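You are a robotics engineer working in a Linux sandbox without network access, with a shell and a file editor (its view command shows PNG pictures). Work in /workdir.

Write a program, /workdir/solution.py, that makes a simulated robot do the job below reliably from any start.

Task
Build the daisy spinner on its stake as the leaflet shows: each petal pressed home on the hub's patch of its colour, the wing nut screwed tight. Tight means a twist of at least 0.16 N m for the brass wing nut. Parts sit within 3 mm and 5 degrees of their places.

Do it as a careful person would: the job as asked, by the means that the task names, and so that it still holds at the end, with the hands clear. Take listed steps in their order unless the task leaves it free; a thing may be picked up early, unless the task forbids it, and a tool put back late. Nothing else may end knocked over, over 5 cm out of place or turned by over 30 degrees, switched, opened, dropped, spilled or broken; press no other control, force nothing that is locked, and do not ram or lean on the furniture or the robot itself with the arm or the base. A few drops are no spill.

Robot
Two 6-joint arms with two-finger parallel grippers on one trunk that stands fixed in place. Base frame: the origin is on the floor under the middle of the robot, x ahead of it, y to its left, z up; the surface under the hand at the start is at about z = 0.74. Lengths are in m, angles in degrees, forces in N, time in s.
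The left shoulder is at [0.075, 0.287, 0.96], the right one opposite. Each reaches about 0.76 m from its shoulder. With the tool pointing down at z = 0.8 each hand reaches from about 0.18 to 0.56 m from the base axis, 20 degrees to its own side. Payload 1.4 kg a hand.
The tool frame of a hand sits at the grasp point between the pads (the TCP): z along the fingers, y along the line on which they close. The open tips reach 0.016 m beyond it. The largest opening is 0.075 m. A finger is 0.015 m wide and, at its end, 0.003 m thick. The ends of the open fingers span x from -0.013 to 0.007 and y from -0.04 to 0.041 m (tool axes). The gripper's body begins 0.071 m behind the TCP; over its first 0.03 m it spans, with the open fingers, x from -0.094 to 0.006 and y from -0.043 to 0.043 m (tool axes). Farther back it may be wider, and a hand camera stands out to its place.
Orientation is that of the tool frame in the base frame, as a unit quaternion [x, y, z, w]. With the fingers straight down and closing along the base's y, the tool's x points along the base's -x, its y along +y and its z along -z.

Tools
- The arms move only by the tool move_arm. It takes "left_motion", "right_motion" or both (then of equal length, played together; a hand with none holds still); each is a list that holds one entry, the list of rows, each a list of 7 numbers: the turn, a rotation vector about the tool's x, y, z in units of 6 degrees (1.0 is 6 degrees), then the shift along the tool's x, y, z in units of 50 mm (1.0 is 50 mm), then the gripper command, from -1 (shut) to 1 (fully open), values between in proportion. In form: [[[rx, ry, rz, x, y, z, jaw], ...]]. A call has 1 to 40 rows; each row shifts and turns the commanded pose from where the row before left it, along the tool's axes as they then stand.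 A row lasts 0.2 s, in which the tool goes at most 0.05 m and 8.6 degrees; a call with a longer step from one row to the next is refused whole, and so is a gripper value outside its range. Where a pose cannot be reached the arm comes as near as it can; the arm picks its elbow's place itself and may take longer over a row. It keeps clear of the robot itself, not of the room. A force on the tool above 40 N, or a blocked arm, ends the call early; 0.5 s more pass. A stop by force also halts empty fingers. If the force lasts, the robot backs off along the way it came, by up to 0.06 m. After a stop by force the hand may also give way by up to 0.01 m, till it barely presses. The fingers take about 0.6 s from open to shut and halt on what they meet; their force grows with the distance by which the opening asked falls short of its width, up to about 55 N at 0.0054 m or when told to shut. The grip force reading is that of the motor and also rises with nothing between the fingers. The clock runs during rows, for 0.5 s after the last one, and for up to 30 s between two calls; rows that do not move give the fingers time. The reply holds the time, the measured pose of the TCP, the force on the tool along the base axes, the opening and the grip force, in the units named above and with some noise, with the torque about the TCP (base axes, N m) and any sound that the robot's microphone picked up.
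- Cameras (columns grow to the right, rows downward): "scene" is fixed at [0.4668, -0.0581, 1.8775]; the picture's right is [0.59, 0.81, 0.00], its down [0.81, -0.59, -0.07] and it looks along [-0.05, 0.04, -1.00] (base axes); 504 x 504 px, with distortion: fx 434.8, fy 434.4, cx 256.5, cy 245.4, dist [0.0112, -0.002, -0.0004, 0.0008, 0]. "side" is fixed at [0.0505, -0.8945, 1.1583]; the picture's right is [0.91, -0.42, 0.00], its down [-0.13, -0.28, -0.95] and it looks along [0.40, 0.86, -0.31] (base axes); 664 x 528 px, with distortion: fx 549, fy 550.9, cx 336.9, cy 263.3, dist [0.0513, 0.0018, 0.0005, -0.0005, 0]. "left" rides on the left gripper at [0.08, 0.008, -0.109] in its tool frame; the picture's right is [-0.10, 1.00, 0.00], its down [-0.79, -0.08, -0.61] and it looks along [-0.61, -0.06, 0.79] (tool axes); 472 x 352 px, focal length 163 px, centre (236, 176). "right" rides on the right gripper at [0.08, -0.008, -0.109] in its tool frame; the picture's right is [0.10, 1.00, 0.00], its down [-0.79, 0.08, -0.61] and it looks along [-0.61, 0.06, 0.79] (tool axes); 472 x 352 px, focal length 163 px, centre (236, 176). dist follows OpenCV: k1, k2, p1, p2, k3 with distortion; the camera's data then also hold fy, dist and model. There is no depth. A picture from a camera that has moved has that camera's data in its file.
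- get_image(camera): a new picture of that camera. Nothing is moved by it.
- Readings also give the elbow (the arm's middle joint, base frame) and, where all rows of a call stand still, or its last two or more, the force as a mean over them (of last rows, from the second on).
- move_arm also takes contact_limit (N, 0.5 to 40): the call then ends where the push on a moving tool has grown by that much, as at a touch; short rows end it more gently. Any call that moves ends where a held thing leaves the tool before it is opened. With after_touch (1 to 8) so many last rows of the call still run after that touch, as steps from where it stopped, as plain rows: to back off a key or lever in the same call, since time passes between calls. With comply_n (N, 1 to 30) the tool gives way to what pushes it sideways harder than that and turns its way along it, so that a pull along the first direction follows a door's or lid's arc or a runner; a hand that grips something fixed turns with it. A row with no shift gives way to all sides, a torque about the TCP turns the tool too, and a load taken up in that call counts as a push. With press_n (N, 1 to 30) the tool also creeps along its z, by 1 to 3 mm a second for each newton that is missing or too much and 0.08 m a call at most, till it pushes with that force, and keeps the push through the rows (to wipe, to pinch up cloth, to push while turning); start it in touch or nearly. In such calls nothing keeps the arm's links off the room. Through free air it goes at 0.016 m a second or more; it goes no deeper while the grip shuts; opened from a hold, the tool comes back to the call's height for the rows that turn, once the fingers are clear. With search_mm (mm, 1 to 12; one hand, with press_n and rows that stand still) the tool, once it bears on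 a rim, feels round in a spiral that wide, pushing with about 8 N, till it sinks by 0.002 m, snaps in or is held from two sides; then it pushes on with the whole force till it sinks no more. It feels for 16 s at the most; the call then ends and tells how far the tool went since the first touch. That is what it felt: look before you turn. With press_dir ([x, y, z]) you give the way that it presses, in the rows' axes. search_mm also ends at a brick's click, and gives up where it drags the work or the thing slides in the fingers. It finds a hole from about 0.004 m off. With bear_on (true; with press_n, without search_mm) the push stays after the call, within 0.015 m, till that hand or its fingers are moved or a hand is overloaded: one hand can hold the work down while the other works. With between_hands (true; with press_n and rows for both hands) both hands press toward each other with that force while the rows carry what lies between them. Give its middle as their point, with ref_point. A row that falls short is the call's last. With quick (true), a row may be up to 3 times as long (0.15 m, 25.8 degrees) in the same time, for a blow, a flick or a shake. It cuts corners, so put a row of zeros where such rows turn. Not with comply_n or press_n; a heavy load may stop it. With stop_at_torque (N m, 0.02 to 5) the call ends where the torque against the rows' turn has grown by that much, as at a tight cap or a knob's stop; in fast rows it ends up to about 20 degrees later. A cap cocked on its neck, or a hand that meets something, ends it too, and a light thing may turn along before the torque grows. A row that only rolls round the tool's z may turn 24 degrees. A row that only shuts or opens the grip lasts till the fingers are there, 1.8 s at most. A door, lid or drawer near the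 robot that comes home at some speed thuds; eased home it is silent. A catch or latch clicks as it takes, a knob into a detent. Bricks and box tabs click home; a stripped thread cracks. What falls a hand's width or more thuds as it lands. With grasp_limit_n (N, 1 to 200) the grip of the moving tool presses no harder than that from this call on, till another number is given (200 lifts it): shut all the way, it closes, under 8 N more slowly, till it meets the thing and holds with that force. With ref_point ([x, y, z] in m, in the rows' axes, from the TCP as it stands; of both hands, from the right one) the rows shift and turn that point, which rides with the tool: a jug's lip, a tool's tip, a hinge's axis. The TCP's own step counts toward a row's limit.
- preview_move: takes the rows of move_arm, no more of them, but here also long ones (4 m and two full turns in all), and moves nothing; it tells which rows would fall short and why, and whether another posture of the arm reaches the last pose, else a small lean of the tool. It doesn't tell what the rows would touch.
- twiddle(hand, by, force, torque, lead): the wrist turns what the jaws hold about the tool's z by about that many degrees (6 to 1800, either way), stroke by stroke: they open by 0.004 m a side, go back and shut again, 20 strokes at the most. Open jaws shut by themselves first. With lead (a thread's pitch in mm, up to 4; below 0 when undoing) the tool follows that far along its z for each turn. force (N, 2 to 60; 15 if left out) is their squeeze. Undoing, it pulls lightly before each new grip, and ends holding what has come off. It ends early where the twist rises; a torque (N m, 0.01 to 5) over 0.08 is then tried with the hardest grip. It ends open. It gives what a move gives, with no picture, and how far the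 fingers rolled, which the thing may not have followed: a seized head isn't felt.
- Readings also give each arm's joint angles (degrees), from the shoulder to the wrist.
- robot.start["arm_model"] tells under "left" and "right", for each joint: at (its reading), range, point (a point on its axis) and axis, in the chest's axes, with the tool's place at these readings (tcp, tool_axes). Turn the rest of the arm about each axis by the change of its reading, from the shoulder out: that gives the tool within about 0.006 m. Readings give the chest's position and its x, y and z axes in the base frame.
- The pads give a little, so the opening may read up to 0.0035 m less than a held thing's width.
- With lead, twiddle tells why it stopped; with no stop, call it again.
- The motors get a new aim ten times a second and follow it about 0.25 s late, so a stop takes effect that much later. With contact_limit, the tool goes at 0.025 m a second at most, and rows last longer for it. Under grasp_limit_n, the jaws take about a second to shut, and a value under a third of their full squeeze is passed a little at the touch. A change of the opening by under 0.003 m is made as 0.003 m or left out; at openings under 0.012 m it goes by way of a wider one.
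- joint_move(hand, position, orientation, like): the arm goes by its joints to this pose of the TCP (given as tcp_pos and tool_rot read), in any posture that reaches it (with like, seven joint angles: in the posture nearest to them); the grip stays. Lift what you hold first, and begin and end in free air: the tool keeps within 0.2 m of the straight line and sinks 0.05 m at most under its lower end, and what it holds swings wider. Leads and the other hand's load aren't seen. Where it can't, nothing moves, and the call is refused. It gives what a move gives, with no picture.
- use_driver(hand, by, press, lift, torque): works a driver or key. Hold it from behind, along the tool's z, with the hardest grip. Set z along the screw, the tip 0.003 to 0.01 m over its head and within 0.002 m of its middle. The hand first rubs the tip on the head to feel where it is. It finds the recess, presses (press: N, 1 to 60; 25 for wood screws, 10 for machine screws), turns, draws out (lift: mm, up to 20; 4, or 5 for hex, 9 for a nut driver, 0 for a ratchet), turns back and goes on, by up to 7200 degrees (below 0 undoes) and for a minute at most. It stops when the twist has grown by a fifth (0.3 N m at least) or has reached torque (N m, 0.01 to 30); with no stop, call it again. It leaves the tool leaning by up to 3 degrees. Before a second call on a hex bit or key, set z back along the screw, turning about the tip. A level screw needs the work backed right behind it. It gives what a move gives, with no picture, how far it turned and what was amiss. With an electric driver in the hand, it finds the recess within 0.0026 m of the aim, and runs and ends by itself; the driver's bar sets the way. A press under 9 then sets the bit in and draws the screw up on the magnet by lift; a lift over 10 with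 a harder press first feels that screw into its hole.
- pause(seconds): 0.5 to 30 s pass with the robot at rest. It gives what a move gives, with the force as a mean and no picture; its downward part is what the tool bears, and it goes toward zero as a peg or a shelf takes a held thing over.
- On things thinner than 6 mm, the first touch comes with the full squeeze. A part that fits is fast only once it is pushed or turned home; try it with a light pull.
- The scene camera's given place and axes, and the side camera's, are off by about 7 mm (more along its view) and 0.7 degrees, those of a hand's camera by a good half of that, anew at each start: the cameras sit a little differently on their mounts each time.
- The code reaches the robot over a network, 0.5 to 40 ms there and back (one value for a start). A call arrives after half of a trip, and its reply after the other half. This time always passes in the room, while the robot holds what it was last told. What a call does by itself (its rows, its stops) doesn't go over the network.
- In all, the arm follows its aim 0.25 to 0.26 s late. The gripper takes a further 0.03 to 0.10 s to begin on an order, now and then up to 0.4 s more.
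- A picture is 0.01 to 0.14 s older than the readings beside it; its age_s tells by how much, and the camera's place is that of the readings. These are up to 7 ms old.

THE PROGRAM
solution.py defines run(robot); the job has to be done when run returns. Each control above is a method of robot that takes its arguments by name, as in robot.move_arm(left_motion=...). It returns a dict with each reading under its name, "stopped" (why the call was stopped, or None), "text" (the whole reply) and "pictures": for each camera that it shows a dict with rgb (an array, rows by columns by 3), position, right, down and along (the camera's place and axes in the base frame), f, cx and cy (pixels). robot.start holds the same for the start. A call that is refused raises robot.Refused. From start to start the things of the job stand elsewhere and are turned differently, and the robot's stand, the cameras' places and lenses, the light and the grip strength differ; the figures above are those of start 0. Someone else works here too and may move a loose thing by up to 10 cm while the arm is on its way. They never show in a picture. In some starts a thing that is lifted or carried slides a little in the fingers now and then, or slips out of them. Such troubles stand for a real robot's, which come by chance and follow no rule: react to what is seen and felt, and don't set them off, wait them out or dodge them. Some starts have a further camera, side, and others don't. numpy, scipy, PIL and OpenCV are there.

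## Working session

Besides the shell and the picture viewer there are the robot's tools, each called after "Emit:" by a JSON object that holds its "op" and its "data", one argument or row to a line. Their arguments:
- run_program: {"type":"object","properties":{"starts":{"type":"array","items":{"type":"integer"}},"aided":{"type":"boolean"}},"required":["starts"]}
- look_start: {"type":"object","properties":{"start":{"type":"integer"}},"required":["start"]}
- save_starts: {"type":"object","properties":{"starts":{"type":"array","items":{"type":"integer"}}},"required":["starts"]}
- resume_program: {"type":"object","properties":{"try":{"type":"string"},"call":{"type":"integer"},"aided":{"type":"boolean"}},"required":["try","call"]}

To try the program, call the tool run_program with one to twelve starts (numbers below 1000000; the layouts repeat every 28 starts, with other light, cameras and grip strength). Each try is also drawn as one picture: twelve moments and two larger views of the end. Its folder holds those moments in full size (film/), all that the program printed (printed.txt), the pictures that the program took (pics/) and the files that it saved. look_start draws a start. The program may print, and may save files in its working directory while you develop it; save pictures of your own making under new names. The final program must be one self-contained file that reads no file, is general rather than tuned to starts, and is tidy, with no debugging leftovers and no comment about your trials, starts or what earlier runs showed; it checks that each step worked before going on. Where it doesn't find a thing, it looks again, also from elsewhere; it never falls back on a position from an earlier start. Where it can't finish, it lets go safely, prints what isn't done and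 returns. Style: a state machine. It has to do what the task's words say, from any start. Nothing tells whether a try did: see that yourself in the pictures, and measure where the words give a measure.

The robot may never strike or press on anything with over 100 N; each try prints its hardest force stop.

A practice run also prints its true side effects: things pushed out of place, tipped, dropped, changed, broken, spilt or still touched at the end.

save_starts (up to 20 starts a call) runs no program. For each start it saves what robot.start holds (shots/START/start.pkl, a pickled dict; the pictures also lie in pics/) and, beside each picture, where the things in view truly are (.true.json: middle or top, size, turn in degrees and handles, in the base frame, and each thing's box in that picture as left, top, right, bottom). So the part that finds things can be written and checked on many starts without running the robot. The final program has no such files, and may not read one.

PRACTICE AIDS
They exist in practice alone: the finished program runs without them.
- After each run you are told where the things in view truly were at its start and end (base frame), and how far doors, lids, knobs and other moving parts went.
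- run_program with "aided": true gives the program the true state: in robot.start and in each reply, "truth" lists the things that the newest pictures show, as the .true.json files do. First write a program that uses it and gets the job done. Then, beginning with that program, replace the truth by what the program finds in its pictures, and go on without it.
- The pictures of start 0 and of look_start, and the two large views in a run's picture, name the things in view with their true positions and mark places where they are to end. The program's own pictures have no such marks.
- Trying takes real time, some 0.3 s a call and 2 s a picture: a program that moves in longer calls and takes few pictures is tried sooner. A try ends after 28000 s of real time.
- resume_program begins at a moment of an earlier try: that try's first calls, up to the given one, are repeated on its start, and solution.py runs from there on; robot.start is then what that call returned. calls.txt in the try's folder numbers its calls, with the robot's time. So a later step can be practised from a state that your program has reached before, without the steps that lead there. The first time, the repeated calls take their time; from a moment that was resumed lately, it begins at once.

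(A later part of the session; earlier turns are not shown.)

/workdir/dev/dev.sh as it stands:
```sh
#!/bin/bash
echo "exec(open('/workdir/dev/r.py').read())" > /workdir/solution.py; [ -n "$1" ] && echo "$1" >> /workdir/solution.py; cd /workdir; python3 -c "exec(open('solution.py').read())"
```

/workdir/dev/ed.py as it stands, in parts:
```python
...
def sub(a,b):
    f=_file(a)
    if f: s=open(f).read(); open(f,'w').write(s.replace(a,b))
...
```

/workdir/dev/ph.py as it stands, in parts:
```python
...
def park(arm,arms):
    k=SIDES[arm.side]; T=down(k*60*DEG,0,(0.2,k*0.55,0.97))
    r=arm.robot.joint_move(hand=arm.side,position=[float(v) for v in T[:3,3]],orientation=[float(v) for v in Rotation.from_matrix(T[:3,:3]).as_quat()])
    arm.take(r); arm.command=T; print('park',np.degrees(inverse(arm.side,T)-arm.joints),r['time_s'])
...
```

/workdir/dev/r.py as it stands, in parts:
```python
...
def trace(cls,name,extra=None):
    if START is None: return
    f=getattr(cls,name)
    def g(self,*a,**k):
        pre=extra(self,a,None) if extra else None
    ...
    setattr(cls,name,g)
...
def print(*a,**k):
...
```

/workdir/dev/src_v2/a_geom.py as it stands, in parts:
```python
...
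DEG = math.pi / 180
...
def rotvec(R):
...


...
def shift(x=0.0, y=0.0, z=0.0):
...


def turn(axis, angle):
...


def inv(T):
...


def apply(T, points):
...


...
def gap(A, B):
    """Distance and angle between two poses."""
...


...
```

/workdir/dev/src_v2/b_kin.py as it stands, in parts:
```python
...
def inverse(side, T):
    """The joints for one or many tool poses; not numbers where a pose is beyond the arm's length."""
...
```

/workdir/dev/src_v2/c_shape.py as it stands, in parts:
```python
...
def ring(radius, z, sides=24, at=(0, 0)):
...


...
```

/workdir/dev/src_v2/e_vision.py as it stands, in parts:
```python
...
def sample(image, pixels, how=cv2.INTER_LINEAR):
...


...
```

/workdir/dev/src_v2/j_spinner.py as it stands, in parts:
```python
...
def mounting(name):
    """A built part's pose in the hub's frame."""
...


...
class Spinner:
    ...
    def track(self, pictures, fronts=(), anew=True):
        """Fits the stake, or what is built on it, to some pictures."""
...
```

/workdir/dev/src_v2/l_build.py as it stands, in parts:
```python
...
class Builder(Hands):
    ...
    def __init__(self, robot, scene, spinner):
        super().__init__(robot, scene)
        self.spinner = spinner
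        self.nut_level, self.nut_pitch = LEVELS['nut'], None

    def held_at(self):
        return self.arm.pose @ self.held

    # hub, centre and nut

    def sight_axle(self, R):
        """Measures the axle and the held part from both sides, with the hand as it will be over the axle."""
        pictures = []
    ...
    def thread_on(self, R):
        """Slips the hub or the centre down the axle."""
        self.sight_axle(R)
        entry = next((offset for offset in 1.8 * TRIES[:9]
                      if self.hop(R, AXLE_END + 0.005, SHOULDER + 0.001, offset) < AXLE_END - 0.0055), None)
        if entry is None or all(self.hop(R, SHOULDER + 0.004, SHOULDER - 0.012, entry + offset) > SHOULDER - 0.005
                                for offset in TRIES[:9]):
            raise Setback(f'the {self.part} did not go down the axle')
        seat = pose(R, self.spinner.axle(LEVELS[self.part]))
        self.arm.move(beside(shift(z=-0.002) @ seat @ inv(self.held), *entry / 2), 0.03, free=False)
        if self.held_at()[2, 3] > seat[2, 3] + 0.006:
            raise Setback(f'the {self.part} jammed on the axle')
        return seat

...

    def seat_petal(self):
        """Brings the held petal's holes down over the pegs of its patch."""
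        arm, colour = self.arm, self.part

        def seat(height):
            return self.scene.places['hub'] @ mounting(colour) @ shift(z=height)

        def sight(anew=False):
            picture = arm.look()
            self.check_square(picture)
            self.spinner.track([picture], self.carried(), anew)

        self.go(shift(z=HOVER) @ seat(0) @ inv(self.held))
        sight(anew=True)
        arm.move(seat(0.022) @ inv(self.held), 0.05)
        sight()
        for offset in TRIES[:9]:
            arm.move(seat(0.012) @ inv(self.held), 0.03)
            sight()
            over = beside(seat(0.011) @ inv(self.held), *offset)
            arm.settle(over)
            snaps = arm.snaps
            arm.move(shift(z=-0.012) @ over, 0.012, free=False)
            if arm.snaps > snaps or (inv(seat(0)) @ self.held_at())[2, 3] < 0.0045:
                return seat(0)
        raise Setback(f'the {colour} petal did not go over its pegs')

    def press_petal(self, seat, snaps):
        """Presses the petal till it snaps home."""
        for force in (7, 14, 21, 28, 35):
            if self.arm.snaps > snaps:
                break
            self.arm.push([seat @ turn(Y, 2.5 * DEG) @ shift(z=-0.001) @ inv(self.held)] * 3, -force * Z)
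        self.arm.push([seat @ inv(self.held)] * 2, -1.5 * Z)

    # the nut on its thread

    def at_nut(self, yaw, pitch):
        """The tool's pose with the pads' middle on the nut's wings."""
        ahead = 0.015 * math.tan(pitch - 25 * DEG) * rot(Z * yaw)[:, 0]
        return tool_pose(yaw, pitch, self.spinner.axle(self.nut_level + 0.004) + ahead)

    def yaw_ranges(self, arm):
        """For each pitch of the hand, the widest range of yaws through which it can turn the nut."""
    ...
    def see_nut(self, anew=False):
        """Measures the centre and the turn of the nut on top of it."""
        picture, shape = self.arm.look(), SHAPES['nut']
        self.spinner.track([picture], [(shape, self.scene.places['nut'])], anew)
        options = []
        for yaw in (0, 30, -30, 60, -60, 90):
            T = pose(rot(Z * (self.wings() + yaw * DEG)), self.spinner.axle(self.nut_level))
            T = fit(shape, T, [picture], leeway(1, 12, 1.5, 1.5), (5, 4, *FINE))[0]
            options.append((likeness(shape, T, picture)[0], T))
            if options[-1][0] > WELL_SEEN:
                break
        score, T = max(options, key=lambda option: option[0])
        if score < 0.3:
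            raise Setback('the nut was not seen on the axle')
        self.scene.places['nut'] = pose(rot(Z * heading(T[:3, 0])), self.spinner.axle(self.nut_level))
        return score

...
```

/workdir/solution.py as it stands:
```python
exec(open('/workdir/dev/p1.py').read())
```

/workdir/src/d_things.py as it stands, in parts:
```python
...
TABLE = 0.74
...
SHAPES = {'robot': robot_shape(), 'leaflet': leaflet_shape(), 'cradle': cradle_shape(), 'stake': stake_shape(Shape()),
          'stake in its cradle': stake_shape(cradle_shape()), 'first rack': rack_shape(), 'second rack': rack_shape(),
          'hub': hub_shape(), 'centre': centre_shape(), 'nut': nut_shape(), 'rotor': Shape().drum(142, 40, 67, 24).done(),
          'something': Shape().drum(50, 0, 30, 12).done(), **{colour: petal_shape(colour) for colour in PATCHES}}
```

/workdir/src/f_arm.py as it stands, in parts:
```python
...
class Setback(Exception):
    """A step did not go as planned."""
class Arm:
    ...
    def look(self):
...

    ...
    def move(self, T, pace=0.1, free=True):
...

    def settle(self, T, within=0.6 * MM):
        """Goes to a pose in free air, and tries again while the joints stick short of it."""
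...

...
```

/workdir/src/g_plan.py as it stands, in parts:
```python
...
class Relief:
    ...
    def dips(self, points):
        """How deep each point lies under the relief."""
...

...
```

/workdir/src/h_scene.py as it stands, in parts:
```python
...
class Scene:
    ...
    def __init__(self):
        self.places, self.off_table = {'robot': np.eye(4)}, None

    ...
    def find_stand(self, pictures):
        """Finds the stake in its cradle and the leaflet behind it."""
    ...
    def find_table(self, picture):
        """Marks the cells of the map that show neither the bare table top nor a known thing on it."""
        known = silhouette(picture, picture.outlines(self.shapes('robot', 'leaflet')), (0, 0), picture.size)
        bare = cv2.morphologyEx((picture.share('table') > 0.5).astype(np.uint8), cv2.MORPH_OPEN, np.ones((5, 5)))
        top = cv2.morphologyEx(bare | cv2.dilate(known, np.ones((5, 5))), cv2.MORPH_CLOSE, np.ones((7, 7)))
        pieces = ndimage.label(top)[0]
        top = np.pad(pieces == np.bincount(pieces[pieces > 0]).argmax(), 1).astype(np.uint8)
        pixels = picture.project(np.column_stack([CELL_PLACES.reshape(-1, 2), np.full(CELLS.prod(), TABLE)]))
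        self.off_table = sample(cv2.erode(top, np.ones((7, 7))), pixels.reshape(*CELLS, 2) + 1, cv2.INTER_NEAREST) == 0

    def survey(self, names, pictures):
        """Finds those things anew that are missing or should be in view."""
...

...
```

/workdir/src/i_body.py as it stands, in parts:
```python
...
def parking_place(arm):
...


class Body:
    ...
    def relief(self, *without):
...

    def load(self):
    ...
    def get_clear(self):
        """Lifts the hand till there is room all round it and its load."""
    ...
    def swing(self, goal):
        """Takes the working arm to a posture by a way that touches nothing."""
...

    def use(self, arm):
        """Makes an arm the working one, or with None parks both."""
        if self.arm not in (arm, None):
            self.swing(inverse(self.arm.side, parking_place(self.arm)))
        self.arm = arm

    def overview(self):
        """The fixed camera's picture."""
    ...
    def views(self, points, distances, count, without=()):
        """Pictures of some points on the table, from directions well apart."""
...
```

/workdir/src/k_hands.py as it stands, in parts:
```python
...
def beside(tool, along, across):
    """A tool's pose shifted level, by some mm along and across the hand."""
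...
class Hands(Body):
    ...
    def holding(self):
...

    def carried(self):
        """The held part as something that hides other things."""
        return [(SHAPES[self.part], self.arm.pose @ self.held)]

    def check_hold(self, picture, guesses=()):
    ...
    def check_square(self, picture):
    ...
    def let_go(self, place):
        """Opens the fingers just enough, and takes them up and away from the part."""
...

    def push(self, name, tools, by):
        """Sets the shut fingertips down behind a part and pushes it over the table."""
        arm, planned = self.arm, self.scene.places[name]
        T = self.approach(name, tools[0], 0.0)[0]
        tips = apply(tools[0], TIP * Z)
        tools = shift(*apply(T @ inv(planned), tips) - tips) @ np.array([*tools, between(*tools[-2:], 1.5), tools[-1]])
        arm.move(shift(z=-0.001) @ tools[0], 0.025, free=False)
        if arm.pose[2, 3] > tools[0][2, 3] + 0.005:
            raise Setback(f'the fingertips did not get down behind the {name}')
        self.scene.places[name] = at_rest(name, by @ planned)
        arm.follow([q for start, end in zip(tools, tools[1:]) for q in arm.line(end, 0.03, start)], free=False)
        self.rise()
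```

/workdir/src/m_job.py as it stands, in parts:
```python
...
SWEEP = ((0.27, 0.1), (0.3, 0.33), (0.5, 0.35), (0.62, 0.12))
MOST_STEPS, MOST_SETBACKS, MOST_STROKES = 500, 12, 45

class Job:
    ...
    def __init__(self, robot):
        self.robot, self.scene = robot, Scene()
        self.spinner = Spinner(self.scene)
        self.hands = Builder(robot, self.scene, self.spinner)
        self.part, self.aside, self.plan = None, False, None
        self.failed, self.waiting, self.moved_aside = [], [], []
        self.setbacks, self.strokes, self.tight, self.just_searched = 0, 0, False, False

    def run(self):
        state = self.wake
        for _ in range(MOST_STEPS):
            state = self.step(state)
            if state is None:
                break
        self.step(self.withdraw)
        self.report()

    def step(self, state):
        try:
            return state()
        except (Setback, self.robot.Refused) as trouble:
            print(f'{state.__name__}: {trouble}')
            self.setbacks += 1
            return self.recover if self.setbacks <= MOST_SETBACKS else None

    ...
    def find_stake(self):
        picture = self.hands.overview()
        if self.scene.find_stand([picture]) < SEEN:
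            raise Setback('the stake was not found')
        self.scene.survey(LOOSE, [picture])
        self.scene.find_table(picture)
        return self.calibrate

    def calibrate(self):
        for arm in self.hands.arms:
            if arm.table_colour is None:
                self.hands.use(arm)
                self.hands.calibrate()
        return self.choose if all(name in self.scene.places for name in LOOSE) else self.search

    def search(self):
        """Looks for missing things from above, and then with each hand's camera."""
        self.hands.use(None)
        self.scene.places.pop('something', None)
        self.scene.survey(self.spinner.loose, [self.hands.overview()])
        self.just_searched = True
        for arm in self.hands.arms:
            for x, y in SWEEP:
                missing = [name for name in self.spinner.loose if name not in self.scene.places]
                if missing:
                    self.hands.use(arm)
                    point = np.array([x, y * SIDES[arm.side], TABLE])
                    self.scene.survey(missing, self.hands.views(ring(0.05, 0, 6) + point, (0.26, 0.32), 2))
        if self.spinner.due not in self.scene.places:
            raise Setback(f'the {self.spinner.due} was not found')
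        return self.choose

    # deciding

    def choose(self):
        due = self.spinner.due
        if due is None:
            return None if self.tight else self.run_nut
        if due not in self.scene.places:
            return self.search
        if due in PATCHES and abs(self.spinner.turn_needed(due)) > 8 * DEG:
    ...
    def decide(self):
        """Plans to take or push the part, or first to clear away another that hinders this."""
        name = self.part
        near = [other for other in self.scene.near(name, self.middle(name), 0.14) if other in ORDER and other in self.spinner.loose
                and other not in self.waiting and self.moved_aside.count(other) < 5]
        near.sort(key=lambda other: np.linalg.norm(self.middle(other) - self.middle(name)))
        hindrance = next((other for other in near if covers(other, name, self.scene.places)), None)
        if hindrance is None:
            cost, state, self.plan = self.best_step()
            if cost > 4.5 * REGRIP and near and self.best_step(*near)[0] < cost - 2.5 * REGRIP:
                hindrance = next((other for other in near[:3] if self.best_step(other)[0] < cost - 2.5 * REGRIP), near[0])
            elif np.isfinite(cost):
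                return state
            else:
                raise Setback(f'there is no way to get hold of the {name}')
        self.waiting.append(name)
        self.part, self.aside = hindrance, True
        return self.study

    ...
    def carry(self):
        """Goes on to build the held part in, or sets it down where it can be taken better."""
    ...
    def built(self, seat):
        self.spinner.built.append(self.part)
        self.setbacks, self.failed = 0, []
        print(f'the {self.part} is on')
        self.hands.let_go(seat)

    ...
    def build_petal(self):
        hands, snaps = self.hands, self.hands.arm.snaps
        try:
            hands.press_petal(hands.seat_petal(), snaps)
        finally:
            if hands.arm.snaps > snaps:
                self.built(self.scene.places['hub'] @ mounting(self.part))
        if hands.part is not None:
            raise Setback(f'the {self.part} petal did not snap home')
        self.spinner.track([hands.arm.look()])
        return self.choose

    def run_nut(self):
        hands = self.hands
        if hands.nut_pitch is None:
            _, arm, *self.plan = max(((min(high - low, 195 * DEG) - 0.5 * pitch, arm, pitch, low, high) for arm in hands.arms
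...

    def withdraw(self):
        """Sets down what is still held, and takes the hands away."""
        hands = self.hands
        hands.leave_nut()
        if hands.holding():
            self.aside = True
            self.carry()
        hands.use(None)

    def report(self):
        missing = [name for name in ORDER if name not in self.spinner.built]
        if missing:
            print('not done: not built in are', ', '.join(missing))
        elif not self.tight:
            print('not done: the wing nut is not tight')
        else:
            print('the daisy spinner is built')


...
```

```bash
cd /workdir; cat dev/r.py; grep -h SEAT runs/042_start*/log.txt | cut -c1-150 | head -60
```

```text
"""dev run harness: log.txt with details, checkpoints ck/<call>.pkl at each state; RESUME=(run,call) goes on from one"""
exec(open('/workdir/dev/d.py').read())
import io, resource, traceback
LOG=open('log.txt','w',buffering=1) if START is not None else sys.stdout
def log(*a): print(*a,file=LOG)
def fmt(v):
    if isinstance(v,np.ndarray) and v.shape==(4,4): return str(ypr(v).round(1))
    if isinstance(v,(float,np.floating)): return '%.4g'%v
    if isinstance(v,(tuple,list)): return '('+','.join(fmt(x) for x in v[:4])+')'
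    if isinstance(v,(str,bool,int,type(None),np.bool_)): return str(v)
    if isinstance(v,Arm): return v.side
    if isinstance(v,Grip): return 'G(p%.0f %s o%.0f)'%(math.asin(np.clip(v.pose[0,2],-1,1))/DEG,(apply(v.pose,TIP*Z)*1000).round(),v.opening*1000)
    return '.'
R={}
def trace(cls,name,extra=None):
    if START is None: return
    f=getattr(cls,name)
    def g(self,*a,**k):
        pre=extra(self,a,None) if extra else None
        r=f(self,*a,**k); log('   [%d] %s %s -> %s %s'%(R['r'].n,name,' '.join(fmt(x) for x in a if fmt(x).strip('(.,)')),fmt(r),extra(self,a,pre) if extra else '')); return r
    setattr(cls,name,g)
def _held(s,a,pre): return s.held if pre is None else 'chg %s plan %s w%.1f'%(tw(inv(pre)@s.held).round(1),tw(s.grip.pose@s.held).round(1),s.arm.width*1000)
trace(Hands,'check_hold',_held)
trace(Spinner,'track',lambda s,a,pre:'' if pre is None else fmt(s.places['hub' if s.built else 'stake']))
trace(Scene,'update',lambda s,a,pre:'' if pre is None else fmt(s.places.get(a[0])))
trace(Scene,'bare'); trace(Hands,'sight'); trace(Builder,'hop'); trace(Builder,'release_nut'); trace(Builder,'tighten_nut'); trace(Builder,'see_nut',lambda s,a,pre:'' if pre is None else fmt(s.scene.places['nut']))
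trace(Route,'best_take'); trace(Route,'best_push'); trace(Route,'best_put'); trace(Arm,'find_mount')
trace(Arm,'grip',lambda s,a,pre:'' if pre is None else 'w%.1f'%(s.width*1000))
def _mv(s,a,pre): return '' if pre is None else 'miss %s F%s'%(((apply(s.pose,TIP*Z)-apply(a[0],TIP*Z))*1000).round(1),s.force.round())
_move=Arm.move
def move(s,T,pace=0.1,free=True):
    _move(s,T,pace,free)
    if not free: log('   [%d] down %s'%(R['r'].n,_mv(s,[T],1)))
Arm.move=move
_settle=Arm.settle
def settle(s,T,*a):
    n=R['r'].n; _settle(s,T,*a); log('   [%d] settle x%d %s'%(R['r'].n,R['r'].n-n,_mv(s,[T],1)))
Arm.settle=settle
_look=Arm.look
def look(s):
    p=_look(s); os.makedirs('ck',exist_ok=True); open('ck/pics.txt','a').write('%d %.5f %s\n'%(R['r'].n,s.width,' '.join('%.6f'%v for v in p.pose.ravel()))); return p
Arm.look=look
exec(open('/workdir/dev/pic.py').read())
class Spy2(Spy):
    def __getattr__(s,name):
        def f(**k):
            r=getattr(s.r,name)(**k); s.n+=1; s.last=r; s.t=r.get('time_s',s.__dict__.get('t',0))
            s.truth.update({t['name']:t for t in r.get('truth',[])})
            if r.get('stopped') or 'heard' in r['text']: log('   ! [%d]'%s.n,r.get('stopped'),r.get('heard'),[l for l in r['text'].split('\n') if 'heard' in l])
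            return r
        return f
class Pk(pickle.Pickler):
    def persistent_id(s,o):
        if isinstance(o,Spy): return 'robot'
        if isinstance(o,type) and globals().get(o.__name__) is o and o.__module__ not in ('builtins','numpy'): return o.__name__
class Un(pickle.Unpickler):
    def persistent_load(s,i): return R.get('r') if i=='robot' else globals()[i]
def load_ck(run,call): return Un(open(f'/workdir/runs/{run}/ck/{call}.pkl','rb')).load()
_step=Job.step; SEQ=[]; STOP=None
def step(job,state):
    r=R['r']; os.makedirs('ck',exist_ok=True); job.hands.arms and [setattr(a,'reply',{k:v for k,v in a.reply.items() if k!='pictures'}) for a in job.hands.arms]
    if not os.path.exists(f'ck/{r.n}.pkl'): Pk(open(f'ck/{r.n}.pkl','wb')).dump((job,state.__name__))
    log('== %d t%.0f cpu%.0f %s %s%s %s'%(r.n,r.__dict__.get('t',0),time.process_time(),state.__name__,job.part,' aside'*job.aside,job.hands.arm and job.hands.arm.side))
    if STOP and STOP(job,state): return None
    return _step(job,state)
Job.step=step
_print=print
def print(*a,**k):
    if 'file' not in k: _print('[%d]'%R['r'].n if 'r' in R else '',*a,file=LOG)
    if 'file' in k or not str(a[0]).endswith(' is on'): _print(*(['[%d]'%R['r'].n] if 'r' in R and 'file' not in k else []),*a,**k)
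def summary(robot):
    if not robot.truth or STOP: return
    robot.get_image(camera='scene'); t=robot.truth; h=t['spinner hub']; out=[]
    for c in ORDER[1:7]:
        p=t[c+' petal']; d=rot(-Z*(h['yaw']+PATCHES[c])*DEG)@(np.array(p['centre'])-h['centre'])*1000
        out.append('%s %.0f/%.0f/%.0f/%d'%(c[0],d[0]-78,d[1],d[2]-7,(p['yaw']-h['yaw']+180)%360-180))
    s=' '.join(out)+' nutz %.0f'%((t['brass wing nut']['centre'][2]-0.83)*1000); log('SUM',s); _print(s)
if START is None: print=_print
_built=Job.built
def built(job,seat):
    _built(job,seat)
    if job.part in PATCHES and START is not None:
        p=job.hands.arm.look(); H=job.scene.places['hub']; B=[(SHAPES[n],H@mounting(n)) for n in job.spinner.built if n!='hub']
        H=fit(SHAPES['hub'],H,[p],leeway(1.5,3,3,2.5),(4,*FINE),B)[0]; T=fit(SHAPES[job.part],H@mounting(job.part),[p],leeway(3,4,0.6,0.6),(4,*FINE))[0]
        log('   SEAT',job.part,tw(inv(H@mounting(job.part))@T).round(1))
Job.built=built
RESUME=None
def run(robot):
    R['r']=robot=Spy2(robot)
    try:
        if RESUME is None: Job(robot).run()
        else:
            robot.n=RESUME[1]; job,name=load_ck(*RESUME); job.wake=getattr(job,name); job.run()
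    except Exception:
        traceback.print_exc(); traceback.print_exc(file=LOG)
    try: summary(robot)
    except Exception as e: _print('no summary',repr(e))
    _print('cpu %.0f mem %d'%(time.process_time(),resource.getrusage(resource.RUSAGE_SELF).ru_maxrss/1024))
   SEAT yellow [-0.1 -0.3  0.2 -0.5 -0.1  0.2]
   SEAT orange [ 0.5 -0.6  1.7 -0.5  0.1  0.3]
   SEAT red [ 2.1 -1.  -1.  -0.4  0.5  0.2]
   SEAT purple [ 1.5 -0.6 -1.6 -0.5  0.1  0.2]
   SEAT blue [ 1.4 -0.7 -1.  -0.5  0.1  0.3]
   SEAT green [ 1.8 -0.4  0.9 -0.4  0.3  0.2]
   SEAT yellow [ 0.3 -0.1 -1.9 -0.4 -0.  -0. ]
   SEAT orange [ 0.4 -0.6  0.9 -0.5  0.2  0. ]
   SEAT red [ 1.4 -1.2  0.7 -0.3  0.3  0.1]
   SEAT purple [ 0.5 -0.4 -1.5 -0.6 -0.3  0.2]
   SEAT blue [ 1.1 -1.5 -1.  -0.2  0.3  0.1]
   SEAT green [ 1.7 -0.1 -0.4 -0.4  0.4  0.1]
   SEAT yellow [ 0.5 -0.1  2.7 -0.4  0.2  0.3]
   SEAT orange [ 0.4 -0.3  0.8 -0.3 -0.   0.4]
   SEAT red [ 0.8 -0.1 -1.4 -0.3  0.2  0.4]
   SEAT yellow [ 0.9 -1.   0.3 -0.3  0.   0.1]
   SEAT orange [ 0.6 -0.2 -0.8 -0.3  0.2 -0. ]
   SEAT red [ 1.  -0.6  0.5 -0.2  0.1  0.2]
   SEAT purple [-0.8  0.5 -0.3 -0.4 -0.1  0.1]
   SEAT blue [ 0.1  0.3 -0.7 -0.3 -0.1  0.1]
   SEAT green [ 0.6 -0.3 -0.2 -0.4  0.3 -0.1]
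   SEAT yellow [-0.1 -0.1 -0.7 -0.4  0.1  0.2]
   SEAT orange [ 0.4 -0.2  0.2 -0.4  0.1  0.2]
   SEAT red [ 1.  -0.4 -1.  -0.3  0.1  0.3]
   SEAT purple [ 1.2 -0.3 -0.4 -0.3 -0.2  0.2]
   SEAT blue [-0.1  0.2  0.6 -0.5 -0.1  0.1]
   SEAT green [-0.6  0.2 -1.1 -0.4 -0.   0.2]
   SEAT yellow [ 0.7  1.1 -4.3  0.  -0.2 -0. ]
   SEAT orange [ 0.7 -0.9 -0.1 -0.3  0.2  0.1]
   SEAT red [ 1.6 -0.8 -0.1 -0.7  0.2 -0.1]
   SEAT purple [ 1.9 -0.9  2.8 -0.4 -0.1  0.3]
   SEAT blue [ 1.2 -1.1  3.2 -0.4  0.1  0.1]
   SEAT green [ 0.5  1.2  0.1 -0.4  0.1  0.1]
   SEAT yellow [-0.3  0.3 -1.5 -0.4  0.   0.2]
   SEAT orange [-0.  -0.1 -0.3 -0.4  0.2  0.1]
   SEAT red [-0.2 -0.1  1.3 -0.4 -0.1  0.2]
   SEAT purple [ 0.3 -0.6 -0.  -0.2  0.3  0.2]
   SEAT blue [ 0.5 -0.2  2.  -0.2 -0.2  0.2]
   SEAT green [ 0.3 -0.2 -0.7 -0.4  0.2 -0.1]
   SEAT yellow [ 1.1 -0.2 -0.3 -0.3  0.2  0.1]
   SEAT orange [-0.  -0.5  0.6 -0.4  0.2  0.1]
   SEAT red [ 1.6 -0.5  1.  -0.3  0.1  0.3]
   SEAT purple [ 0.2 -0.1 -1.8 -0.3 -0.1  0.1]
   SEAT blue [ 0.4 -0.6 -0.9 -0.3 -0.1  0.2]
   SEAT green [ 0.7 -0.5  0.4 -0.3  0.2  0.1]
```

```bash
cd /workdir; grep -l "SEAT yellow \[ 0.7  1.1 -4.3" runs/042_start*/log.txt; f=$(grep -l "SEAT yellow \[ 0.7  1.1 -4.3" runs/042_start*/log.txt); grep -B22 "SEAT yellow" $f | cut -c1-190;  grep -B18 "SEAT blue" $f | cut -c1-190; grep SUM runs/042*/log.txt
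```

```text
runs/042_start7/log.txt
   [216] best_take [ 74.8   0.  -13.  467.8 232.3 741.6] False -> (1.702,left,G(p0 [2. 0. 5.] o28),[ 74.8   0.   -7.  467.2 232.5 741.4]) 
== 216 t326 cpu29 take yellow left
   [219] sight yellow [ 74.8   0.  -13.  467.8 232.3 741.6] -> [ 74.8   2.  -12.9 467.7 231.6 741.7] 
   [221] sight yellow [ 74.8   2.  -12.9 467.7 231.6 741.7] -> [ 74.8   1.6 -14.  468.3 232.4 739.4] 
   [222] down miss [0.4 1.  1.1] F[-1. -0.  1.]
   [223] sight yellow [ 74.8   1.6 -14.  468.3 232.4 739.4] -> [ 74.9   1.7 -14.6 468.4 232.6 739.3] 
   [224] grip 0 200 -> None w13.6
   [226] check_hold  -> 0.7247 chg [-0.1  1.2 -0.6 -1.6  0.1 -1.2] plan [-0.1  1.2 -0.6 -2.4  0.1 -1. ] w13.3
== 226 t337 cpu29 carry yellow left
   [226] best_put left G(p1 [ 4. -0.  6.] o28) False -> ([-130.7    0.     0.5  459.7  118.6  788.9],None) 
== 226 t337 cpu29 build_petal yellow left
   [229] check_hold  -> 0.7063 chg [-0.2 -1.5 -0.6  0.5 -0.   0.4] plan [-0.3 -0.3 -1.3 -2.   0.1 -0.6] w13.3
   [229] track ((.,[-131.5   -1.7   -0.4  454.1  119.   835.1])) True -> 0.784 [108.9  -0.2  -0.1 477.3 141.9 775.5]
   [231] check_hold  -> 0.6652 chg [ 0.4 13.8 -0.3 -0.9  0.3 -3.4] plan [ 0.2 13.4 -1.6 -2.8  0.3 -4. ] w13.3
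   [231] track ((.,[-131.1   13.9   -0.   457.9  120.8  803.7])) False -> 0.7921 [109.   -0.1  -0.2 477.2 140.6 775.3]
   [233] check_hold  -> 0.6855 chg [-0.5  0.5  0.1  0.3 -0.4 -0.3] plan [-0.2 14.  -1.4 -2.6 -0.1 -4.4] w13.3
   [233] track ((.,[-130.8    1.    -0.5  457.8  119.   798.6])) False -> 0.744 [108.9   0.2   0.2 476.3 140.4 775. ]
   [237] settle x4 miss [-0.4  0.3 -0.9] F[ 2. -1.  0.]
   [238] down miss [-0.5  0.7  1.5] F[ 0. -1.  3.]
   ! [239] None snap ['heard: snap']
[240] the yellow is on
   [241] grip 0.0218 -> None w22.3
   SEAT yellow [ 0.7  1.1 -4.3  0.  -0.2 -0. ]
== 477 t647 cpu46 carry blue left
   [477] best_put left G(p-9 [ 1.  0. 15.] o28) False ((left,[-141.9    6.7 -177.   450.5  117.5  816.7])) -> ([-142.2   -1.5    0.4  454.9  119.8  789.8],None) 
== 477 t647 cpu46 build_petal blue left
   [480] check_hold  -> 0.754 chg [ 1.8 -0.  -0.2  1.   0.4  0.7] plan [ 6.   2.9  1.4  0.1  1.4 -8.9] w13.3
   [480] track ((.,[-142.6   -1.4    2.2  454.8  117.8  840.1])) True -> 0.7625 [-22.1   1.   -2.  476.4 138.7 775.3]
   [482] check_hold  -> 0.7952 chg [ 1.3 -0.9 -0.1  0.6  0.3  0.6] plan [ 7.4  2.   1.2  0.7  1.6 -8.4] w13.3
   [482] track ((.,[-141.8   -3.2    1.4  455.4  121.8  809.8])) False -> 0.748 [-22.    0.9  -1.8 476.7 138.5 775.6]
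   [484] check_hold  -> 0.8157 chg [ 2.  -1.3 -0.2  0.5  0.5  0.6] plan [ 9.3  0.8  0.9  1.2  2.  -7.8] w13.3
   [484] track ((.,[-142.2   -3.6    1.6  452.7  120.8  799.1])) False -> 0.8093 [-22.2   1.   -1.8 476.7 138.4 775.7]
   [488] settle x4 miss [-0.5  0.7 -0.8] F[ 2. -1. -0.]
   [489] down miss [ 1.  -0.6  6.4] F[0. 1. 3.]
   [491] check_hold  -> 0.809 chg [ 1.  -0.8 -0.   0.2  0.2  0.1] plan [10.3  0.   0.8  1.4  2.2 -7.6] w13.3
   [491] track ((.,[-142.4   -2.8    0.8  453.8  122.6  801.4])) False -> 0.8393 [-22.7   1.4  -1.7 476.4 139.9 776.9]
   [493] settle x2 miss [-0.5 -0.1  0.9] F[ 0. -0.  0.]
   [494] down miss [-0.3  0.4 -0.3] F[ 1. -0.  0.]
   ! [496] None snap ['heard: snap']
[497] the blue is on
   [498] grip 0.0218 -> None w22.0
   SEAT blue [ 1.2 -1.1  3.2 -0.4  0.1  0.1]
runs/042_start0/log.txt:SUM y -2/0/1/0 o -1/-1/0/1 r -0/-2/0/-1 p -1/0/0/-2 b -1/-2/0/-1 g -0/1/0/1 nutz 0
runs/042_start11/log.txt:SUM y -1/-1/0/-2 o -1/-1/0/1 r -1/1/0/0 p -2/0/0/-2 b -1/-3/0/-1 g 0/-1/0/0 nutz 0
runs/042_start14/log.txt:SUM y -182/529/1/-160 o -423/-229/-11/57 r -393/-194/-11/62 p -21/-166/-11/66 b 518/-54/-9/23 g -281/103/-9/54 nutz -82
runs/042_start15/log.txt:SUM y 0/3/0/3 o 0/-0/-3/1 r 0/-1/-2/-2 p 54/340/-47/-28 b -127/264/-47/-140 g 182/137/-46/-77 nutz -78
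runs/042_start18/log.txt:SUM y -1/3/0/1 o -1/-1/0/0 r -1/1/0/1 p -0/1/0/0 b -0/-2/1/0 g 0/1/1/0 nutz 0
runs/042_start3/log.txt:SUM y 4/159/-11/-167 o 128/336/-11/138 r -75/-215/9/-74 p -296/9/-11/95 b 162/-53/-11/-28 g -190/-351/-11/-97 nutz -82
runs/042_start5/log.txt:SUM y -1/2/0/0 o -1/-1/0/1 r 0/-1/0/-1 p -0/0/0/0 b -0/-0/0/1 g -0/0/0/-1 nutz 0
runs/042_start7/log.txt:SUM y -1/5/1/4 o -1/-2/0/0 r 0/0/0/0 p -1/4/-1/3 b -1/2/0/4 g -0/-0/1/0 nutz 0
runs/042_start8/log.txt:SUM y -2/0/0/-1 o -1/-2/0/0 r 1/0/0/1 p -0/2/0/0 b -0/1/0/2 g -0/1/0/0 nutz 0
runs/042_start9/log.txt:SUM y -1/0/0/0 o -1/-2/0/0 r 0/0/0/1 p -1/-1/0/-2 b -1/-2/1/-1 g -1/-0/0/0 nutz 0
```

```bash
cd /workdir; cat dev/ed.py; cp -r src dev/src_v3; cat > /tmp/e1.py <<'EOF'
exec(open('/workdir/dev/ed.py').read())
s=open('/workdir/src/l_build.py').read()
a=s.index("    def seat_petal(self):"); b=s.index("    # the nut on its thread")
s=s[:a]+'''    def sight_seat(self, anew=False):
        """Measures the held petal and the hub. Returns the petal's pose on its patch."""
        picture = self.arm.look()
        self.check_square(picture)
        self.spinner.track([picture], self.carried(), anew)
        return self.scene.places['hub'] @ mounting(self.part)

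    def seat_petal(self):
        """Brings the held petal's holes down over the pegs of its patch. Returns the pose that it was aimed at."""
        arm, seat = self.arm, self.scene.places['hub'] @ mounting(self.part)
        self.go(shift(z=HOVER) @ seat @ inv(self.held))
        self.check_square(arm.look())
        arm.move(seat @ shift(z=0.022) @ inv(self.held), 0.05)
        seat = self.sight_seat(anew=True)
        for offset in TRIES[:9]:
            for _ in range(3):
                aim = seat @ shift(z=0.012) @ inv(self.held)
                arm.move(aim, 0.03)
                seat = self.sight_seat()
                if gap(aim @ self.held, seat @ shift(z=0.012))[0] < 0.002:
                    break
            over = beside(seat @ shift(z=0.011) @ inv(self.held), *offset)
            arm.settle(over)
            snaps = arm.snaps
            arm.move(shift(z=-0.012) @ over, 0.012, free=False)
            if arm.snaps > snaps or (inv(seat) @ self.held_at())[2, 3] < 0.0045:
                return seat
        raise Setback(f'the {self.part} petal did not go over its pegs')

    def press_petal(self, seat, snaps):
        """Lines the petal up with its patch while it is loose on the pegs, and presses it till it snaps home."""
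        arm, held = self.arm, self.held

        def bear(force):
            arm.push([seat @ turn(Y, 2.5 * DEG) @ shift(z=-0.001) @ inv(held)] * 3, -force * Z)

        for _ in range(5):
            bear(1.5)
            askew = rotvec(inv(self.sight_seat()) @ self.held_at())[2]
            if arm.snaps > snaps or abs(askew) < 1.2 * DEG:
                break
            seat = seat @ turn(Z, -0.8 * askew)
        for force in (7, 14, 21, 28, 35):
            if arm.snaps == snaps:
                bear(force)
        arm.push([seat @ inv(held)] * 2, -1.5 * Z)

'''+s[b:]
open('/workdir/src/l_build.py','w').write(s)

sub("MOST_STEPS, MOST_SETBACKS, MOST_STROKES = 500, 12, 45","MOST_STEPS, MOST_SETBACKS, MOST_HANDLINGS, MOST_STROKES = 600, 15, 35, 45")
sub("self.setbacks, self.strokes, self.tight, self.just_searched = 0, 0, False, False",
    "self.setbacks, self.handlings, self.strokes = 0, 0, 0\n        self.tight, self.just_searched = False, False")
sub('''        self.step(self.withdraw)
        self.report()
''','''        for state in (self.hands.leave_nut, self.put_away, self.put_away, self.hands.lay_down, self.hands.park):
            self.step(state)
        self.report()
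''')
sub("except (Setback, self.robot.Refused) as trouble:","except (Setback, self.robot.Refused, ValueError, LookupError, cv2.error) as trouble:")
sub('''        picture = self.hands.overview()
        if self.scene.find_stand([picture]) < SEEN:
            raise Setback('the stake was not found')
        self.scene.survey(LOOSE, [picture])
''','''        self.hands.park()
        picture = self.hands.overview()
        self.scene.find_stand([picture])
        for pictures in self.sweep(lambda: 'stake' in self.scene.places):
            self.scene.find_stand(pictures)
        if 'stake' not in self.scene.places:
            raise Setback('the stake was not found')
        self.scene.survey(LOOSE, [picture])
''')
s=open('/workdir/src/m_job.py').read()
a=s.index("    def search(self):"); b=s.index("    # deciding")
s=s[:a]+'''    def sweep(self, enough):
        """Views of one part of the table after the other with the hands' cameras, till there have been enough."""
        for arm in self.hands.arms:
            for x, y in SWEEP:
                if not enough():
                    self.hands.use(arm)
                    yield self.hands.views(ring(0.05, 0, 6) + (x, y * SIDES[arm.side], TABLE), (0.26, 0.32), 2)

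    def missing(self):
        return [name for name in self.spinner.loose if name not in self.scene.places]

    def search(self):
        """Looks for missing things from above, and then with each hand's camera."""
        self.hands.park()
        self.scene.places.pop('something', None)
        picture = self.hands.overview()
        self.scene.survey(self.spinner.loose, [picture])
        self.just_searched = True
        for pictures in self.sweep(lambda: not self.missing()):
            self.scene.survey(self.missing(), pictures)
        self.scene.find_table(picture)
        if self.spinner.due in self.missing():
            raise Setback(f'the {self.spinner.due} was not found')
        return self.choose

'''+s[b:]
a=s.index("    def withdraw(self):"); b=s.index("    def report(self):")
s=s[:a]+'''    def put_away(self):
        """Sets down what is still held at the end."""
        if self.hands.holding():
            self.aside = True
            self.hands.get_clear()
            self.carry()

'''+s[b:]
open('/workdir/src/m_job.py','w').write(s)
sub("return self.choose if all(name in self.scene.places for name in LOOSE) else self.search","return self.search if self.missing() else self.choose")
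sub('''        name = self.part
        near = [other for other in self.scene.near''','''        name = self.part
        self.handlings += 1
        if self.handlings > MOST_HANDLINGS:
            print(f'the {self.spinner.due} could not be brought to the spinner')
            return None
        near = [other for other in self.scene.near''')
sub("self.setbacks, self.failed = 0, []","self.setbacks, self.handlings, self.failed = 0, 0, []")
sub('''        """Makes an arm the working one, or with None parks both."""
        if self.arm not in (arm, None):
            self.swing(inverse(self.arm.side, parking_place(self.arm)))
        self.arm = arm
''','''        """Makes an arm the working one."""
        if self.arm is not arm:
            self.park()
        self.arm = arm
''')
sub('''    def use(self, arm):
''','''    def park(self):
        if self.arm is not None:
            self.swing(inverse(self.arm.side, parking_place(self.arm)))
        self.arm = None

    def use(self, arm):
''')
sub('''    def push(self, name, tools, by):
''','''    def lay_down(self):
        """Lowers what is still held onto whatever lies under it, and lets go."""
        if self.holding():
            arm = self.arm
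            arm.move(shift(z=self.relief().dips(apply(arm.pose, self.load())).max()) @ arm.pose, 0.03, free=False)
            self.let_go(self.held_at())

    def push(self, name, tools, by):
''')
sub('''    def held_at(self):
        return self.arm.pose @ self.held

''','')
sub('''    def carried(self):
        """The held part as something that hides other things."""
        return [(SHAPES[self.part], self.arm.pose @ self.held)]
''','''    def held_at(self):
        return self.arm.pose @ self.held

    def carried(self):
        """The held part as something that hides other things."""
        return [(SHAPES[self.part], self.held_at())]
''')
sub("self.places, self.off_table = {'robot': np.eye(4)}, None","self.places, self.off_table = {'robot': np.eye(4)}, np.ones(CELLS, bool)")
sub('''"""Marks the cells of the map that show neither the bare table top nor a known thing on it."""''','''"""Notes the cells of the map that show the bare table top or a known thing on it."""''')
sub("self.off_table = sample(cv2.erode(top","self.off_table &= sample(cv2.erode(top")
sub('''        if score < 0.3:
            raise Setback('the nut was not seen on the axle')
''','''        self.nut_missed = self.nut_missed + 1 if score < 0.3 else 0
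        if self.nut_missed:
            raise Setback('the nut was not seen on the axle')
''')
sub("self.nut_level, self.nut_pitch = LEVELS['nut'], None","self.nut_level, self.nut_pitch, self.nut_missed = None, None, 0")
sub('''        self.sight_axle(R)
        top, bottom = AXLE_END''','''        self.sight_axle(R)
        self.nut_level, self.nut_missed = LEVELS['nut'], 0
        top, bottom = AXLE_END''')
sub('''        if hands.part is not None:
            self.aside = True
            return self.carry
        return self.calibrate
''','''        if hands.part is not None:
            self.aside = True
            return self.carry
        if hands.nut_missed >= 3 and 'nut' in self.spinner.built:
            self.spinner.built.remove('nut')
            del self.scene.places['nut']
        return self.calibrate
''')
EOF
python3 /tmp/e1.py; grep -n "use(None)" src/*.py dev/*.py | head; grep -n "^def \|^class " src/e_vision.py src/a_geom.py src/d_things.py
```

```text
import glob as _g
def _file(a):
    F=[f for f in sorted(_g.glob('/workdir/src/*.py')) if a in open(f).read()]
    n=sum(open(f).read().count(a) for f in F)
    if n!=1: print('!! SKIPPED',n,'matches:',a[:70]); return None
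    return F[0]
def sub(a,b):
    f=_file(a)
    if f: s=open(f).read(); open(f,'w').write(s.replace(a,b))
def cut(a,b,new=''):
    """replace from the start of a up to the start of b (None: end of file)"""
    f=_file(a)
    if not f: return
    s=open(f).read(); i=s.index(a); j=len(s) if b is None else s.find(b,i+1)
    if j<0: print('!! SKIPPED no end',b[:60]); return
    open(f,'w').write(s[:i]+new+s[j:])
src/e_vision.py:12:def ramp(value, middle, width):
src/e_vision.py:16:def camera_pose(data):
src/e_vision.py:21:class Picture:
src/e_vision.py:105:def sample(image, pixels, how=cv2.INTER_LINEAR):
src/e_vision.py:110:class Edges:
src/e_vision.py:162:def leeway(tilt, yaw, level, height, about=np.eye(4)):
src/e_vision.py:167:def firmness_in(about, spread):
src/e_vision.py:173:def fit(shape, T, pictures, known, reaches=FINE, blockers=(), prior=None):
src/e_vision.py:203:def silhouette(picture, outlines, corner, size):
src/e_vision.py:214:def search(shape, poses, picture, radius, blockers=()):
src/e_vision.py:245:def likeness(shape, T, picture, blockers=()):
src/a_geom.py:17:def unit(v):
src/a_geom.py:22:def rot(vector):
src/a_geom.py:26:def rotvec(R):
src/a_geom.py:30:def wrap(angle):
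src/a_geom.py:34:def pose(R=None, p=(0, 0, 0)):
src/a_geom.py:42:def shift(x=0.0, y=0.0, z=0.0):
src/a_geom.py:46:def turn(axis, angle):
src/a_geom.py:50:def inv(T):
src/a_geom.py:54:def apply(T, points):
src/a_geom.py:58:def twist(T):
src/a_geom.py:63:def untwist(v):
src/a_geom.py:67:def between(A, B, s):
src/a_geom.py:72:def gap(A, B):
src/a_geom.py:78:def angle_between(a, b):
src/a_geom.py:82:def heading(v):
src/a_geom.py:86:def frame(z, x, p=(0, 0, 0)):
src/a_geom.py:93:def cross_matrix(v):
src/d_things.py:8:def finger_sections(side, opening):
src/d_things.py:15:def fingers_shape(opening):
src/d_things.py:26:def palm_shape(opening):
src/d_things.py:34:def robot_shape():
src/d_things.py:40:def leaflet_shape():
src/d_things.py:49:def cradle_shape():
src/d_things.py:59:def stake_shape(shape):
src/d_things.py:69:def rack_shape():
src/d_things.py:79:def hub_shape():
src/d_things.py:91:def petal_shape(colour):
src/d_things.py:102:def centre_shape():
src/d_things.py:110:def nut_shape():
```

```bash
cd /workdir; python3 - <<'EOF'
s=open('dev/r.py').read()
s=s.replace("trace(Scene,'bare');","trace(Builder,'sight_seat',lambda s,a,pre:'' if pre is None else 'rel %s'%tw(inv(s.scene.places['hub']@mounting(s.part))@s.held_at()).round(1))\ntrace(Scene,'bare');")
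open('dev/r.py','w').write(s)
EOF
dev/dev.sh; timeout 500 python3 dev/t_sim.py 0 2>&1 | tail -5 | cut -c1-300
```

```text
                                 ~~^^
  File "/workdir/src/m_job.py", line 166, in decide
    self.handlings += 1
    ^^^^^^^^^^^^^^
AttributeError: 'Job' object has no attribute 'handlings'
```

```bash
cd /workdir; grep -n "setbacks\|__new__\|off_table" dev/t_sim.py | head
```

```text
5:    job=Job.__new__(Job); job.robot=FR; job.scene=sc=Scene(); job.spinner=sp=Spinner(sc); sc.places.update(world2(k)); sc.off_table=fence(sc.places)
6:    job.hands=h=Builder.__new__(Builder); h.arms=arms(w); h.scene=sc; h.spinner=sp; h.arm=None; h.part=None
7:    job.part,job.aside,job.plan=None,False,None; job.failed,job.waiting,job.moved_aside=[],[],[]; job.setbacks=0; job.tight=True; out=[]
```

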